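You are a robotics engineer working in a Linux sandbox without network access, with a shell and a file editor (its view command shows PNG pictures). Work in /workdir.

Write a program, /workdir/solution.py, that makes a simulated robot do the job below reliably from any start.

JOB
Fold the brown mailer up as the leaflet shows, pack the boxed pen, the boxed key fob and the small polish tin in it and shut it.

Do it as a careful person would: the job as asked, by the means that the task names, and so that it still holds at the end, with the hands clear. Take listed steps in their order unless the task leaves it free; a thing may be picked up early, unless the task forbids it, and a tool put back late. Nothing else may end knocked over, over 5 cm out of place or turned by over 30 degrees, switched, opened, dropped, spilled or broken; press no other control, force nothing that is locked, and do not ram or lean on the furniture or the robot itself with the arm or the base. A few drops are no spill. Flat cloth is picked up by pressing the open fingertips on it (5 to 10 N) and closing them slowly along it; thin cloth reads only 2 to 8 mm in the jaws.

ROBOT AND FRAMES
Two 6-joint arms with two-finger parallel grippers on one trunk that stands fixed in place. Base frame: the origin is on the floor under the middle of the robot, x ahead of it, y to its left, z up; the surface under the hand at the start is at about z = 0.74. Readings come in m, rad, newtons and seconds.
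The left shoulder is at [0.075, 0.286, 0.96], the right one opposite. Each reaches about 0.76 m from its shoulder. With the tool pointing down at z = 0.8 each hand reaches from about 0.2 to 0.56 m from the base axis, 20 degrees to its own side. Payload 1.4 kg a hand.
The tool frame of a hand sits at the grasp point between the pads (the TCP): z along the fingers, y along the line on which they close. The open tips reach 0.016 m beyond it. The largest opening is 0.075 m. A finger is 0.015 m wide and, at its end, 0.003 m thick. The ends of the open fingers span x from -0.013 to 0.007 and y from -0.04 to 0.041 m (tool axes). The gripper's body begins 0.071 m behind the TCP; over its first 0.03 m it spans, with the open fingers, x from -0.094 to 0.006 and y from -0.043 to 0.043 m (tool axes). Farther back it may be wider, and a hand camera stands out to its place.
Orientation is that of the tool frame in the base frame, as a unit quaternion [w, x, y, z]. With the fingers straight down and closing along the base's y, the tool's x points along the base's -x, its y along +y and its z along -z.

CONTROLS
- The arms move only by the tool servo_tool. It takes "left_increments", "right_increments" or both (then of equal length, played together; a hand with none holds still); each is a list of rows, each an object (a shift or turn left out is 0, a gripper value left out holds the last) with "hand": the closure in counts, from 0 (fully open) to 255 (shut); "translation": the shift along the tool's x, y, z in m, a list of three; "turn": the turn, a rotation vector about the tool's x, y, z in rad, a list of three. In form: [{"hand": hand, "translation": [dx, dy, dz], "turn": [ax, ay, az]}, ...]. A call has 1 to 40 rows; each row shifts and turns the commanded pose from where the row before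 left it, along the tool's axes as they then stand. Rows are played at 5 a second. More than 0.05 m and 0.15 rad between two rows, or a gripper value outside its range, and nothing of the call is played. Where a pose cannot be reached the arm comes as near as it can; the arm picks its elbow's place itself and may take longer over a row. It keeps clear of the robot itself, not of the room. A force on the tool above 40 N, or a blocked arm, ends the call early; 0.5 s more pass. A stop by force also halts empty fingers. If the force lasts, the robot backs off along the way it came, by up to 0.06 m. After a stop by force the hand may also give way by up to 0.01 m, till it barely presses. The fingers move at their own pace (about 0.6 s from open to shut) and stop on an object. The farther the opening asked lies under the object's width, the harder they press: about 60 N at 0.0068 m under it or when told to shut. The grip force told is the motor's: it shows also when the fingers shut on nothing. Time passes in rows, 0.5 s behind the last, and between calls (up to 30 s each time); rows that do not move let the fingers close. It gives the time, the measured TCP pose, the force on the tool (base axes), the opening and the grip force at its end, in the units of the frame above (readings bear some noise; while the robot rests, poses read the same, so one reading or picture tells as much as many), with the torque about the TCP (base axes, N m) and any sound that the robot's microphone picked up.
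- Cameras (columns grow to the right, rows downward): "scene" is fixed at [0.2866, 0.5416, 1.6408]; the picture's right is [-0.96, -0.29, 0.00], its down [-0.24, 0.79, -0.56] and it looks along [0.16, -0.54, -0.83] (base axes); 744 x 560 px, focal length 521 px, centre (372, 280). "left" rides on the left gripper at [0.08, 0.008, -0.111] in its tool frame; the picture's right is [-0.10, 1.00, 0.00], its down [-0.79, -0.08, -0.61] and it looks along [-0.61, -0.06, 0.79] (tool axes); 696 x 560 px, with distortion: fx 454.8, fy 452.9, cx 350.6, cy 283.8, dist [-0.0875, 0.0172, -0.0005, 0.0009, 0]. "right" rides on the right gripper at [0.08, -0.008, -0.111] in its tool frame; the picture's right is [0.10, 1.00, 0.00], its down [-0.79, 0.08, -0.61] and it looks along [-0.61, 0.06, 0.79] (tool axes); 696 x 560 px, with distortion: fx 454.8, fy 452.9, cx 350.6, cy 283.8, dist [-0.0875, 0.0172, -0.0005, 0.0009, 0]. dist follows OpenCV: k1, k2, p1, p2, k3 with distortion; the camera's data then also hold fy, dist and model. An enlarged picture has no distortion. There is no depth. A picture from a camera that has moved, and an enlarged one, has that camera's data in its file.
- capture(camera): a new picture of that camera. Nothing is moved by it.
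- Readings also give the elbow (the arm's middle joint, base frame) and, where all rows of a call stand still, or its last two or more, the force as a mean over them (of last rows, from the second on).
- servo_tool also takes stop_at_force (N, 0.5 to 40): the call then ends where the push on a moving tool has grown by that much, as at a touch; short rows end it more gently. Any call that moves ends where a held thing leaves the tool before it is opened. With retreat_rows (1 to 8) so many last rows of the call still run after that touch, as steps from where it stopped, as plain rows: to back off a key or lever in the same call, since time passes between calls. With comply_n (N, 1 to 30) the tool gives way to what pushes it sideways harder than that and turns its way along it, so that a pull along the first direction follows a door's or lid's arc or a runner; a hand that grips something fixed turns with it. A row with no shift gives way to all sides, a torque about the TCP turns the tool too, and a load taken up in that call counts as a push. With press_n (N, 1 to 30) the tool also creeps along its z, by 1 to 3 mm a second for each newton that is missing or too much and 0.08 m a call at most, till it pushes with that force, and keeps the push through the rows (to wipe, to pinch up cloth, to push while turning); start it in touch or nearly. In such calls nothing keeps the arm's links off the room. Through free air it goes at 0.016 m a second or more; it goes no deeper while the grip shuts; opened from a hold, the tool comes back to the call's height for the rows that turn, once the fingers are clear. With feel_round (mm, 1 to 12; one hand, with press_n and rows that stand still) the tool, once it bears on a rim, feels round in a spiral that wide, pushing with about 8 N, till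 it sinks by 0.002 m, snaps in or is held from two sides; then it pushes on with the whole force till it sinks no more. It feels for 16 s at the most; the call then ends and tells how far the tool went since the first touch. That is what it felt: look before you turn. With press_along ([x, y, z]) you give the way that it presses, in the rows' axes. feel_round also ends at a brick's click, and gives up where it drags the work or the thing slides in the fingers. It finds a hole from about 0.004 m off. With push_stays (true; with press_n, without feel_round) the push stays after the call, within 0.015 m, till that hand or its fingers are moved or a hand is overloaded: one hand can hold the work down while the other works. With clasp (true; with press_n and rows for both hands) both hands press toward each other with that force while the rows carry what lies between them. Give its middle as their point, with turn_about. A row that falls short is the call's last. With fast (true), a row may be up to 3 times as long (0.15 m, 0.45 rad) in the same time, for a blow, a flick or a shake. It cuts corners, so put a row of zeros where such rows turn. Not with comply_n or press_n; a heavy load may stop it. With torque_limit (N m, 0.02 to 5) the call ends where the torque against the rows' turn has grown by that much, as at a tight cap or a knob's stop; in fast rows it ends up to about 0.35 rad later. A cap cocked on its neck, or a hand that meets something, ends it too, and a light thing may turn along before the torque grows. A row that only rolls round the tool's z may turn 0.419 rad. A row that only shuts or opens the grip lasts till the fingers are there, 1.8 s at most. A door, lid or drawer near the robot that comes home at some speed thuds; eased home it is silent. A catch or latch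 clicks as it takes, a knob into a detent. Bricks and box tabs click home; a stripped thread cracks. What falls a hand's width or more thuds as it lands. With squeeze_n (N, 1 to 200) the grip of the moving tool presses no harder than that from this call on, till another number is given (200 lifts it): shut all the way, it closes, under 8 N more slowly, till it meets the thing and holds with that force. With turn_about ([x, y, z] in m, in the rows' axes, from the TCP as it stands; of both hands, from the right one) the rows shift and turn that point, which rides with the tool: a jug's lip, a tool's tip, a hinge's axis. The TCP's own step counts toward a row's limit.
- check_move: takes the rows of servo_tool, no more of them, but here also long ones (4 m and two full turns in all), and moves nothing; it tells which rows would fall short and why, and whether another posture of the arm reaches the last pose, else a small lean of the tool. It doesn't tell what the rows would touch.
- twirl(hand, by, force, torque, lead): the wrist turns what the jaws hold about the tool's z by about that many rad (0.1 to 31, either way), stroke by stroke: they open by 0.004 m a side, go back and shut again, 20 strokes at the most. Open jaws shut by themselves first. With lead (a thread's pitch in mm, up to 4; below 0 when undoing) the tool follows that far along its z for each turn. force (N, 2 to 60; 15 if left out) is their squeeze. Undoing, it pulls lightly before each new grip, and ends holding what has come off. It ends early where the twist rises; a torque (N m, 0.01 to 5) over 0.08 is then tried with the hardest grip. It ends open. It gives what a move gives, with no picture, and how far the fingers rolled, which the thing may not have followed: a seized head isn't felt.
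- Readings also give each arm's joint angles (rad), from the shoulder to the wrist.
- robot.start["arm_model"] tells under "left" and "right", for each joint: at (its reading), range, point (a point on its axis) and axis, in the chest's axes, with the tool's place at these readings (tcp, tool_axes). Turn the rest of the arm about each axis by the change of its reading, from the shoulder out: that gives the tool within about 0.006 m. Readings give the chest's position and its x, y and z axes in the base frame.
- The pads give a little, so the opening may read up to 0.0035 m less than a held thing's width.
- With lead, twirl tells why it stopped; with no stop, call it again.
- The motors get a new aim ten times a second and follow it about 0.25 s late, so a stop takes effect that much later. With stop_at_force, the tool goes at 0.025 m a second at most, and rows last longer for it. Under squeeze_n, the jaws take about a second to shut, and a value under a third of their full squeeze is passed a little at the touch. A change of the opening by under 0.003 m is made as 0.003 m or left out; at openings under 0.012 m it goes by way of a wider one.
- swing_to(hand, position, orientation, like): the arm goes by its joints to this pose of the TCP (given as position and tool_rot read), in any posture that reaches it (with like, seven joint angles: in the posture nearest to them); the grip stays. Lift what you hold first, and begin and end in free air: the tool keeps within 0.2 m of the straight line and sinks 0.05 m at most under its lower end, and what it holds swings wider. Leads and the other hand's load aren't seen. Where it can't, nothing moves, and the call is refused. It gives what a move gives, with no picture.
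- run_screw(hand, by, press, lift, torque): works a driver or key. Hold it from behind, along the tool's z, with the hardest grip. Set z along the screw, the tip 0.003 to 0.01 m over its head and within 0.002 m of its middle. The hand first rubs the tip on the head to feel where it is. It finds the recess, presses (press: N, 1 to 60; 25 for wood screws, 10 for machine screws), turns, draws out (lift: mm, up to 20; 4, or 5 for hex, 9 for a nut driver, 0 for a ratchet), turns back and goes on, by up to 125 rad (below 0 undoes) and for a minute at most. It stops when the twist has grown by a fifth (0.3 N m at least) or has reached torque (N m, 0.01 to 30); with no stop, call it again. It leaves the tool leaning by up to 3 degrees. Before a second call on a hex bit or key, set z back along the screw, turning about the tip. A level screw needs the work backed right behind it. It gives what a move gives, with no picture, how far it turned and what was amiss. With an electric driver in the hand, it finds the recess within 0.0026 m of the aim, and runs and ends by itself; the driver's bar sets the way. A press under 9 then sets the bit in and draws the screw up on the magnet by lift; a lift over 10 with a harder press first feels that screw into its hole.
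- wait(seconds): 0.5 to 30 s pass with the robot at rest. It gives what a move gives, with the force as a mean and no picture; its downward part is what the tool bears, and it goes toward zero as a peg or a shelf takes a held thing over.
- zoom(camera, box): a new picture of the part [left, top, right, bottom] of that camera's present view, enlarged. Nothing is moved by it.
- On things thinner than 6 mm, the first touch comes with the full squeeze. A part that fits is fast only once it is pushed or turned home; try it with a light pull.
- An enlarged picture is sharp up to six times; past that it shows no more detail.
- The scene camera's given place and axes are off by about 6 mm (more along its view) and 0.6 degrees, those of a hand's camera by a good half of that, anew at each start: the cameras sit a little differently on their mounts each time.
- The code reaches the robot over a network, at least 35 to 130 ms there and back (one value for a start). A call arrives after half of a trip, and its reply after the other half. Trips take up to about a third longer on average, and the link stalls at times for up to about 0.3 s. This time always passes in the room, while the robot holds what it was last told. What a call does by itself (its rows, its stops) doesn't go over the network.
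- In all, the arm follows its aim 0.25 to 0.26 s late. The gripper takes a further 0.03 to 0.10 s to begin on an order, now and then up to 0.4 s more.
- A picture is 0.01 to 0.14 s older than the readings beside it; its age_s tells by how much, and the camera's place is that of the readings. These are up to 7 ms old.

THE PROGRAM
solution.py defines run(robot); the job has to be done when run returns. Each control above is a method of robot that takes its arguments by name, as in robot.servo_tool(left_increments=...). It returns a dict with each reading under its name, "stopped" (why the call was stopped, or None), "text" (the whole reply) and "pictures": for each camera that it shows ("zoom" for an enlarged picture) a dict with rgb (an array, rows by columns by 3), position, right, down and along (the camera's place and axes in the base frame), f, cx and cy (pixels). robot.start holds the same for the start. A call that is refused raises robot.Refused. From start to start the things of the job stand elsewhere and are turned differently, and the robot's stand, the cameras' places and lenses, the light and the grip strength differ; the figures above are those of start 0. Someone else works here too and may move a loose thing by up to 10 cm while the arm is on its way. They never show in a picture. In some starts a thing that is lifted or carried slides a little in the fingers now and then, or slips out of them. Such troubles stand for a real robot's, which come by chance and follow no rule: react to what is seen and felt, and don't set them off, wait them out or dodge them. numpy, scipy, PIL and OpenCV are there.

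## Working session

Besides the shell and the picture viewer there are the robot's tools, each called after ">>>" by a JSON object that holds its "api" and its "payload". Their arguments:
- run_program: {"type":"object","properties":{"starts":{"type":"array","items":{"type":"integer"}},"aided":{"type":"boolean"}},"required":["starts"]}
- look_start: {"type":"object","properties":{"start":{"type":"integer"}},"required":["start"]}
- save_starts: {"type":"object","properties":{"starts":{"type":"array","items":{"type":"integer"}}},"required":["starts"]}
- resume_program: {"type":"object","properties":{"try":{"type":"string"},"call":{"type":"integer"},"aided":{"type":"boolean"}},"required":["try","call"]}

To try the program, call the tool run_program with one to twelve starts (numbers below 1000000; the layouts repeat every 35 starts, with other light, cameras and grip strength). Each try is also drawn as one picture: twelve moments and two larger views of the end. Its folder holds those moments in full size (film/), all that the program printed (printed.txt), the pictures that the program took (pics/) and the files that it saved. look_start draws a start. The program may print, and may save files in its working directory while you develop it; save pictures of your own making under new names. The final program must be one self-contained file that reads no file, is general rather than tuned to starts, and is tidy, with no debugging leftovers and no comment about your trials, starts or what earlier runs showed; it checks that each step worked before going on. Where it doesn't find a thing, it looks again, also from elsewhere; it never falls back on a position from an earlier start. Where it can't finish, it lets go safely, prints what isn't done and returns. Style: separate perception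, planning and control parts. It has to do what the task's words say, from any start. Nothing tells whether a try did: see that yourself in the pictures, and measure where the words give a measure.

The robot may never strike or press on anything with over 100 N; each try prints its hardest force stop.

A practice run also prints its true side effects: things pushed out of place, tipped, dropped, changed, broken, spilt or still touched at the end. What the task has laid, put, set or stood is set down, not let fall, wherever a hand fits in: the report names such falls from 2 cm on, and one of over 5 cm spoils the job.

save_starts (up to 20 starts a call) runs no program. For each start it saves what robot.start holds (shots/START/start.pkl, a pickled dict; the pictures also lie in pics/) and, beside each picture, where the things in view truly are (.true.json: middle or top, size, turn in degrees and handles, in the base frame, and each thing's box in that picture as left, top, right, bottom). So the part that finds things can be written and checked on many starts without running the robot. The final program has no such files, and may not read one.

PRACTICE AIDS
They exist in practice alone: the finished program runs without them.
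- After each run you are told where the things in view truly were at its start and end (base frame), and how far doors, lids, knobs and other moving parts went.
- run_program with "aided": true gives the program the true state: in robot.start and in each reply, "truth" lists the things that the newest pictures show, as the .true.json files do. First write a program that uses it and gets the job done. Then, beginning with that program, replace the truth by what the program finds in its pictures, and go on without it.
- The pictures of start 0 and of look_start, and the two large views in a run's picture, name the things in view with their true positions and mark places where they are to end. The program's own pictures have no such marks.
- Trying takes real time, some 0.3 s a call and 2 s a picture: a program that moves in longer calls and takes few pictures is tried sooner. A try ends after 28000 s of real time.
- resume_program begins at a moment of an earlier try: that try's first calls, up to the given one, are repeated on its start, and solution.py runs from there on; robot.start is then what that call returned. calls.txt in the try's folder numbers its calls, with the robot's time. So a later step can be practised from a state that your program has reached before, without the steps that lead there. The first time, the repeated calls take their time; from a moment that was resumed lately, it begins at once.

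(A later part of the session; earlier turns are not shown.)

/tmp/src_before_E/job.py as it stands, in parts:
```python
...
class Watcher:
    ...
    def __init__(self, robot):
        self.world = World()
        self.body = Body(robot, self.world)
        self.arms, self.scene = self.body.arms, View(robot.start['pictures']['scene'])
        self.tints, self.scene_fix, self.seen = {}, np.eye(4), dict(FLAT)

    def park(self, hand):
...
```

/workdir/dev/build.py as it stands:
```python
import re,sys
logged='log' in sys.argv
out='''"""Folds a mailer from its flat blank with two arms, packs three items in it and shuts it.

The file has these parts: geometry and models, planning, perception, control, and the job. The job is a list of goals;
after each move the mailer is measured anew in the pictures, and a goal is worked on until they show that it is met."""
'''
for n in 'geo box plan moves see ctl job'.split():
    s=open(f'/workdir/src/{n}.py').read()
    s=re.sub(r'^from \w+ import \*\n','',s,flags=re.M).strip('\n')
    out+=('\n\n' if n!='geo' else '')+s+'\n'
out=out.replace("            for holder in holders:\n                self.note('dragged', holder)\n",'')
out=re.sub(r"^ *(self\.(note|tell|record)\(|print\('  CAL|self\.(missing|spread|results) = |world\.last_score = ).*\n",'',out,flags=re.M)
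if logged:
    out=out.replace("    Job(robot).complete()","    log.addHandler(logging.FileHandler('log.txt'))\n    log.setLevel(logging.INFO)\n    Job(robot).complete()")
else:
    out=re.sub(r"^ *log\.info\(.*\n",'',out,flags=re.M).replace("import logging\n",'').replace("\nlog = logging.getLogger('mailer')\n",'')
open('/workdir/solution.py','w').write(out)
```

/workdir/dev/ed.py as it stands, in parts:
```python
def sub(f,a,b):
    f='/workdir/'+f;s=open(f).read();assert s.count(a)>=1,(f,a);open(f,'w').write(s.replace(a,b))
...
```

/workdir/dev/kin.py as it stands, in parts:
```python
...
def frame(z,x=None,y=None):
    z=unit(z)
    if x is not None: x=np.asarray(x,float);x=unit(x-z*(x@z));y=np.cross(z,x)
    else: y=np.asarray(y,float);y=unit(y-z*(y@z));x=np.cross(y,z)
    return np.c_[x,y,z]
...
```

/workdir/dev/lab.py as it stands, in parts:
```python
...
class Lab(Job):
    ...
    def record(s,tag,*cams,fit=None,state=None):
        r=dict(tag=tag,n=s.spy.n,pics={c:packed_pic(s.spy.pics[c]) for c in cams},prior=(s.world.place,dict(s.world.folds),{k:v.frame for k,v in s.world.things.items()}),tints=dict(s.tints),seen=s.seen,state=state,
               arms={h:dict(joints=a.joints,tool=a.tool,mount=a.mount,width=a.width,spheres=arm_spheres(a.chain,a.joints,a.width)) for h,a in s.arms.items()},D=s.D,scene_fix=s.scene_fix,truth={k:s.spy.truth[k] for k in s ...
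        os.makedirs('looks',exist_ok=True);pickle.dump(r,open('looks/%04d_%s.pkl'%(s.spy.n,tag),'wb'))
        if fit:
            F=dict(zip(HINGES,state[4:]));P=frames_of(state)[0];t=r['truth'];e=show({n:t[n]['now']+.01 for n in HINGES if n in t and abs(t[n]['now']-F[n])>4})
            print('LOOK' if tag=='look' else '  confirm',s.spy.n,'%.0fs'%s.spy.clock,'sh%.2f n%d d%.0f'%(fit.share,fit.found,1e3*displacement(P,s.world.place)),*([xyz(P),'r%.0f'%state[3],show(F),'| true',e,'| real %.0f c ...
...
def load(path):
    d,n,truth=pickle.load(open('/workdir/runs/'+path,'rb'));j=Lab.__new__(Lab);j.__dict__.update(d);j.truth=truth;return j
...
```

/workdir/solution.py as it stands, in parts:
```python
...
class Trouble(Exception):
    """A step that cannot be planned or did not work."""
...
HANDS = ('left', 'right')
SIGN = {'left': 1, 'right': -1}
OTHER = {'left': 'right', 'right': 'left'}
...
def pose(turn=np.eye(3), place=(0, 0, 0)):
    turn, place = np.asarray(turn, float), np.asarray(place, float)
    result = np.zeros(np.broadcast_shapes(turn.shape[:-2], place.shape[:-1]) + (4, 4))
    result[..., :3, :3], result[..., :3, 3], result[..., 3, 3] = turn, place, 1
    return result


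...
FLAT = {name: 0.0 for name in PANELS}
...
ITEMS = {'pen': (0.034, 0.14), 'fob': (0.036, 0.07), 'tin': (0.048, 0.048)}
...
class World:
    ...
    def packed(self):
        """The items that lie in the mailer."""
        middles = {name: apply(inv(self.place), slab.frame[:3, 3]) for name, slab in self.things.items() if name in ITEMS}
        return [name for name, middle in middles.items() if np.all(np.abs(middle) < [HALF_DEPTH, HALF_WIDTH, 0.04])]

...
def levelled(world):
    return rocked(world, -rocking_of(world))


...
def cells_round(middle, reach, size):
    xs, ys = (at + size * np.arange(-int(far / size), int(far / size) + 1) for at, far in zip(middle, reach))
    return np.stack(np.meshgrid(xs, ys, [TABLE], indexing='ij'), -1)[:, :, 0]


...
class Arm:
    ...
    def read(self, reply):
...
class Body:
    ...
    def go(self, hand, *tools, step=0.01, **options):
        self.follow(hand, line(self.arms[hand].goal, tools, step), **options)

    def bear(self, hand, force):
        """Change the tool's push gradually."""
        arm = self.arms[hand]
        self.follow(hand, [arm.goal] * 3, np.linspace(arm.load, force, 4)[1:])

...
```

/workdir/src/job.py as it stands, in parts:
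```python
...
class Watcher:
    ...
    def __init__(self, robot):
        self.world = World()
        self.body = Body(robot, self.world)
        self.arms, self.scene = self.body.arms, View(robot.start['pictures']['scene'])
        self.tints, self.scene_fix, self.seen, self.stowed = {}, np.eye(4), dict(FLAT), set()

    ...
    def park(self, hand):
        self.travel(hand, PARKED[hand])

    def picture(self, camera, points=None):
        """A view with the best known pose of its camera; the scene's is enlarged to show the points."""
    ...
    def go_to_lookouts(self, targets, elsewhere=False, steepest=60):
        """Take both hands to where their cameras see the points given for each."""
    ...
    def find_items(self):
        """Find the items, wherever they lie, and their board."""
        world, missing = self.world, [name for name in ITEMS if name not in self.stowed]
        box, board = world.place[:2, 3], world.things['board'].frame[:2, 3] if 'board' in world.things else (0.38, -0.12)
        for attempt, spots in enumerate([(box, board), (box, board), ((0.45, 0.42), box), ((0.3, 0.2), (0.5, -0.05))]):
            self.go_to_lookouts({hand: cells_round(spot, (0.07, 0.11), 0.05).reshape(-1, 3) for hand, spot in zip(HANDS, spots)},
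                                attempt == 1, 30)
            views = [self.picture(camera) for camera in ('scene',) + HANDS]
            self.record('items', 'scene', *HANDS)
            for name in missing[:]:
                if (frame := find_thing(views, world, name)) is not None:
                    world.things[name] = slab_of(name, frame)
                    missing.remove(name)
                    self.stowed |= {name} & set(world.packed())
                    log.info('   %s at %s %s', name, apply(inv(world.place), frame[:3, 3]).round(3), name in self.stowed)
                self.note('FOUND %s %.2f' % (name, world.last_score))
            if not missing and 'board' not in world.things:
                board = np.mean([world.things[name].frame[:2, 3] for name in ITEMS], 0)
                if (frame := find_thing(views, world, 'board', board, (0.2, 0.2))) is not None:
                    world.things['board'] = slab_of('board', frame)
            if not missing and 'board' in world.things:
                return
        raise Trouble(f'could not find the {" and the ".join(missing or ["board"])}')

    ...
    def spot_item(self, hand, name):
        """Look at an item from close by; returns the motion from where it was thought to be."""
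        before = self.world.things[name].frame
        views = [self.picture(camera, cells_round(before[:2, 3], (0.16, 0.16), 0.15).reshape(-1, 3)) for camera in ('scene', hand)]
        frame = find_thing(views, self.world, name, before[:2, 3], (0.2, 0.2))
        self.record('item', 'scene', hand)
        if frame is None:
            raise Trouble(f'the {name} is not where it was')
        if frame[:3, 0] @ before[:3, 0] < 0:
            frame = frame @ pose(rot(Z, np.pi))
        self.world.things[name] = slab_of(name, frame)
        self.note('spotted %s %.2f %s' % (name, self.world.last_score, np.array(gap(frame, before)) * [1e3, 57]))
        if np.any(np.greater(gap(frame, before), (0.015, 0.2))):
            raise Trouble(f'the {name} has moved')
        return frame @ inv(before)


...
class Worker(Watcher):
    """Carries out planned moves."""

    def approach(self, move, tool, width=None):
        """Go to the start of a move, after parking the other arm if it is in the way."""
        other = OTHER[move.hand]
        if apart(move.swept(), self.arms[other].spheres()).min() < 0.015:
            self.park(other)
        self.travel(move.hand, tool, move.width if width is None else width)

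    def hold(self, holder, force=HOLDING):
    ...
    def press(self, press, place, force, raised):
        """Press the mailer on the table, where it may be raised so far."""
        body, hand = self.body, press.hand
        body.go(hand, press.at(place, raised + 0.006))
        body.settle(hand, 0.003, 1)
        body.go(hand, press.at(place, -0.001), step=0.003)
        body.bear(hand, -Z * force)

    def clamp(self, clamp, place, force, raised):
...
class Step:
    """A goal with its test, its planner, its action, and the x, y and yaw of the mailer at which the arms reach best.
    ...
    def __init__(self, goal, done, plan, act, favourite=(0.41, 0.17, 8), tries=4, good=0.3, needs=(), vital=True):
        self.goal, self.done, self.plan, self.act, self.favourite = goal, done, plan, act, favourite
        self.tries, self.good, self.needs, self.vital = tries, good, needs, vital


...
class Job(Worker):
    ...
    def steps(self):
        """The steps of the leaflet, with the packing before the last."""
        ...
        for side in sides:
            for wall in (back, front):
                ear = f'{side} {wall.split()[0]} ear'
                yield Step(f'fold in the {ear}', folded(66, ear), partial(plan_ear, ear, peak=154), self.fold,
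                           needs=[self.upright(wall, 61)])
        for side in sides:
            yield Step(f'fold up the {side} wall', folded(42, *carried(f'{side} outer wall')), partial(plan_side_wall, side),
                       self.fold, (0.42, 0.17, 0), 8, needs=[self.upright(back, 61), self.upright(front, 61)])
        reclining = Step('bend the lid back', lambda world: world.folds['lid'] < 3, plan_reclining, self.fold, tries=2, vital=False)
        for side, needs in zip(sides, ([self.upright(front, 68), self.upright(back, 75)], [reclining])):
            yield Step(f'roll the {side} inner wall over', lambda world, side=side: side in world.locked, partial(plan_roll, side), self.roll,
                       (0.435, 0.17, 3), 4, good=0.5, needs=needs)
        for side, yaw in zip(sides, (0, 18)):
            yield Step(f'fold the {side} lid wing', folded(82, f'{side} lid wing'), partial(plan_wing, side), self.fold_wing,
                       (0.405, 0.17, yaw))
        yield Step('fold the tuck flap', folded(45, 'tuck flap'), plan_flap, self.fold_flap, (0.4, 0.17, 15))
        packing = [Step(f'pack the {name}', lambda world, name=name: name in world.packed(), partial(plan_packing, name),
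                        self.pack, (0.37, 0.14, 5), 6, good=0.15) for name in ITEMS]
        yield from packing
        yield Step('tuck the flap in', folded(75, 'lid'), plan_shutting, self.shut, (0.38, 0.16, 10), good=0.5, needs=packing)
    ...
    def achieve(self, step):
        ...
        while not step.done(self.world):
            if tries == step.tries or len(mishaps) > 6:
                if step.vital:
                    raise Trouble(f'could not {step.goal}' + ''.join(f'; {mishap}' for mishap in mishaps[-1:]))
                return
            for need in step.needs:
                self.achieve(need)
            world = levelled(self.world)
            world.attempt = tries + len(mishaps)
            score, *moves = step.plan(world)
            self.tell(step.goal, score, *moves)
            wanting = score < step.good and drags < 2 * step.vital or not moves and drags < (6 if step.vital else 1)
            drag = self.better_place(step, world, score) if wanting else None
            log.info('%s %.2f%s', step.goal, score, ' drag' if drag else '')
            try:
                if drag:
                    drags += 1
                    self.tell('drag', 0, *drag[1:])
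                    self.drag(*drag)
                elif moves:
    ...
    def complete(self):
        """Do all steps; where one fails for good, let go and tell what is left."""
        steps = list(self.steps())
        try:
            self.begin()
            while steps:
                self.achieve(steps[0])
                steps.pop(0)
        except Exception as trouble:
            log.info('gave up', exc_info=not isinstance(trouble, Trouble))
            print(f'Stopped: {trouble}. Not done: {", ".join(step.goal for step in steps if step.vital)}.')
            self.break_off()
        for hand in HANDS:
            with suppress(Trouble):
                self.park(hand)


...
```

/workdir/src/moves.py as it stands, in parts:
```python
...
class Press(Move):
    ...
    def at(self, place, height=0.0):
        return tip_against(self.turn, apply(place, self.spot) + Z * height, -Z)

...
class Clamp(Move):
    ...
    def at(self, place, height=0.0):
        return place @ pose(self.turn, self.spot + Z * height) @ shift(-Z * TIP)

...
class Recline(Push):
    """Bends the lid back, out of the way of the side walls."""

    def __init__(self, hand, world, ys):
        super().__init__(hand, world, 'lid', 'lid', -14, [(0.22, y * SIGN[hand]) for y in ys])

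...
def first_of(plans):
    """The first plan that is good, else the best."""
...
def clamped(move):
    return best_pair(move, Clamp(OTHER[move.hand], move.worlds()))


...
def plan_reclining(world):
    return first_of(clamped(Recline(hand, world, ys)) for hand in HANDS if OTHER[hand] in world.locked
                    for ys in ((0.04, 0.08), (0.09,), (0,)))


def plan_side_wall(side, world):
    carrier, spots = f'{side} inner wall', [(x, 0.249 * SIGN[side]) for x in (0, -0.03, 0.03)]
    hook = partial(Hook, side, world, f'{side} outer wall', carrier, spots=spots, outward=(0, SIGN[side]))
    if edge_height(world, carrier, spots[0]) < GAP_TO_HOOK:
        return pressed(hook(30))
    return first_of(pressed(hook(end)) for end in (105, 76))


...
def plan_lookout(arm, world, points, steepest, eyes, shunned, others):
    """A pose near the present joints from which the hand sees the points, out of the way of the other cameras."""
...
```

```bash
cd /workdir; python3 - <<'E'
import sys;sys.path.insert(0,'dev')
from ed import *
def span(f,a,b,new):
    s=open(f).read();i=s.index(a);k=s.index(b,i);open(f,'w').write(s[:i]+new+s[k:])
f='src/job.py'
span(f,"        box, board = world.place[:2, 3], world.things","            views = [self.picture(camera) for camera in ('scene',) + HANDS]\n            self.record('items'",'''        box, elsewhere = world.place[:2, 3], {3: ((0.45, 0.42), (0.45, -0.3)), 5: ((0.3, 0.2), (0.6, -0.12))}
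        for attempt in range(7):
            known = [world.things[name].frame[:2, 3] for name in ['board', *ITEMS]
                     if name in world.things and name not in world.packed()]
            spots = elsewhere.get(attempt, (box, np.mean(known, 0) if known else (0.48, -0.19)))
            targets = [cells_round(spot, (0.07, 0.11), 0.05).reshape(-1, 3) for spot in spots]
            self.go_to_lookouts(dict(zip(HANDS, targets)), attempt in (2, 6), 30)
            if attempt == 4:
                with suppress(Trouble):
                    self.park('left')
''')
sub(f,'''        if frame is None:
            raise Trouble(f'the {name} is not where it was')
''','''        if frame is None:
            if name not in self.doubted:
                self.doubted.add(name)
                raise Trouble(f'the {name} is not where it was')
            return np.eye(4)
''')
sub(f,'''returns the motion from where it was thought to be."""''','''returns the motion from where it was thought to be.

        If it does not show from here, it is searched for anew once; after that the fingers feel for it."""''')
sub(f,"self.tints, self.scene_fix, self.seen, self.stowed = {}, np.eye(4), dict(FLAT), set()","self.tints, self.scene_fix, self.seen = {}, np.eye(4), dict(FLAT)\n        self.stowed, self.doubted = set(), set()")
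sub(f,'''        body.go(hand, press.at(place, -0.001), step=0.003)
        body.bear(hand, -Z * force)
''','''        body.go(hand, press.at(place, -0.001), step=0.003)
        body.bear(hand, -Z * force * 0.8 ** self.blocks)
''')
sub(f,'''    """Carries out planned moves."""
''','''    """Carries out planned moves. It holds the mailer more lightly for each time that the present move was blocked."""
    blocks = 0
''')
sub(f,"            world.attempt = tries + len(mishaps)\n","            world.attempt = tries + len(mishaps)\n            self.blocks = min(sum('blocked' in str(mishap) for mishap in mishaps), 3)\n")
sub(f,"            wanting = score < step.good","            if moves and step.vital and len(mishaps) > 2 + drags:\n                score = min(score, 0)\n            wanting = score < step.good")
sub(f,"        reclining = Step('bend the lid back', lambda world: world.folds['lid'] < 3, plan_reclining, self.fold, tries=2, vital=False)","        reclining = Step('bend the lid back', lambda world: world.folds['lid'] < 3, plan_reclining, self.fold,\n                         (0.43, 0.19, 12), 3, vital=False)")
sub(f,'''            yield Step(f'roll the {side} inner wall over', lambda world, side=side: side in world.locked, partial(plan_roll, side), self.roll,
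                       (0.435''','''            yield Step(f'roll the {side} inner wall over', lambda world, side=side: side in world.locked,
                       partial(plan_roll, side), self.roll, (0.435''')
sub(f,'''", ".join(step.goal for step in steps if step.vital)''','''", ".join(left)''')
sub(f,"            print(f'Stopped:","            left = dict.fromkeys(step.goal for step in steps if step.vital)\n            print(f'Stopped:")
f='src/moves.py'
sub(f,'''    def __init__(self, hand, world, ys):
        super().__init__(hand, world, 'lid', 'lid', -14, [(0.22, y * SIGN[hand]) for y in ys])''','''    def __init__(self, hand, world, x, ys):
        super().__init__(hand, world, 'lid', 'lid', -14, [(x, y * SIGN[hand]) for y in ys])''')
span(f,"    return first_of(clamped(Recline","\n\ndef plan_side_wall",'''    spots = [(0.22, (0.04, 0.08)), (0.22, (0.09,)), (0.245, (0.02, 0.06)), (0.195, (0.05, 0.085)), (0.22, (0,))]
    return first_of(clamped(Recline(hand, world, *spot)) for hand in HANDS if OTHER[hand] in world.locked for spot in spots)
''')
E
python3 dev/build.py; cat > /tmp/t5.py <<'E'
import sys;sys.path[:0]=['/workdir/dev','/workdir']
from lab import *
j=load('106_start11/ck/0919.pkl');w=levelled(j.world);w.attempt=0
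print([round(clamped(Recline('left',w,*s))[0],1) for s in ((.245,(.02,.06)),(.195,(.05,.085)))],round(plan_reclining(w)[0],1))
import solution as S,pickle,json,cv2,glob
for s in (25,31):
    j=load('106_start11/ck/0919.pkl');j.stowed=set();j.world.things={};seen=[]
    j.go_to_lookouts=lambda t,e,st:seen.append([plan_lookout(j.arms[h],j.world,t[h],st,[j.scene.pose[:3,3]],[],None) is not None for h in HANDS]);j.park=j.picture=lambda *a:None;j.record=j.note=lambda *a:None
    import job;job.find_thing=lambda *a:None;j.world.last_score=0
    try: Job.find_items(j)
    except Trouble as e: print(e,np.all(seen),len(seen))
    break
print(len(list(S.Job.steps(S.Job.__new__(S.Job)))))
E
timeout 100 python3 /tmp/t5.py 2>&1 | tail -4 | cut -c1-140; grep -c "log\.\|self.note\|self.record" solution.py; grep -c "force on" runs/107_start{26,29,34}/log.txt | cut -d: -f2 | tr '\n' ' '
```

```text
[np.float64(0.4), np.float64(0.7)] 0.7
could not find the pen and the fob and the tin True 7
22
0
0 0 0 
```

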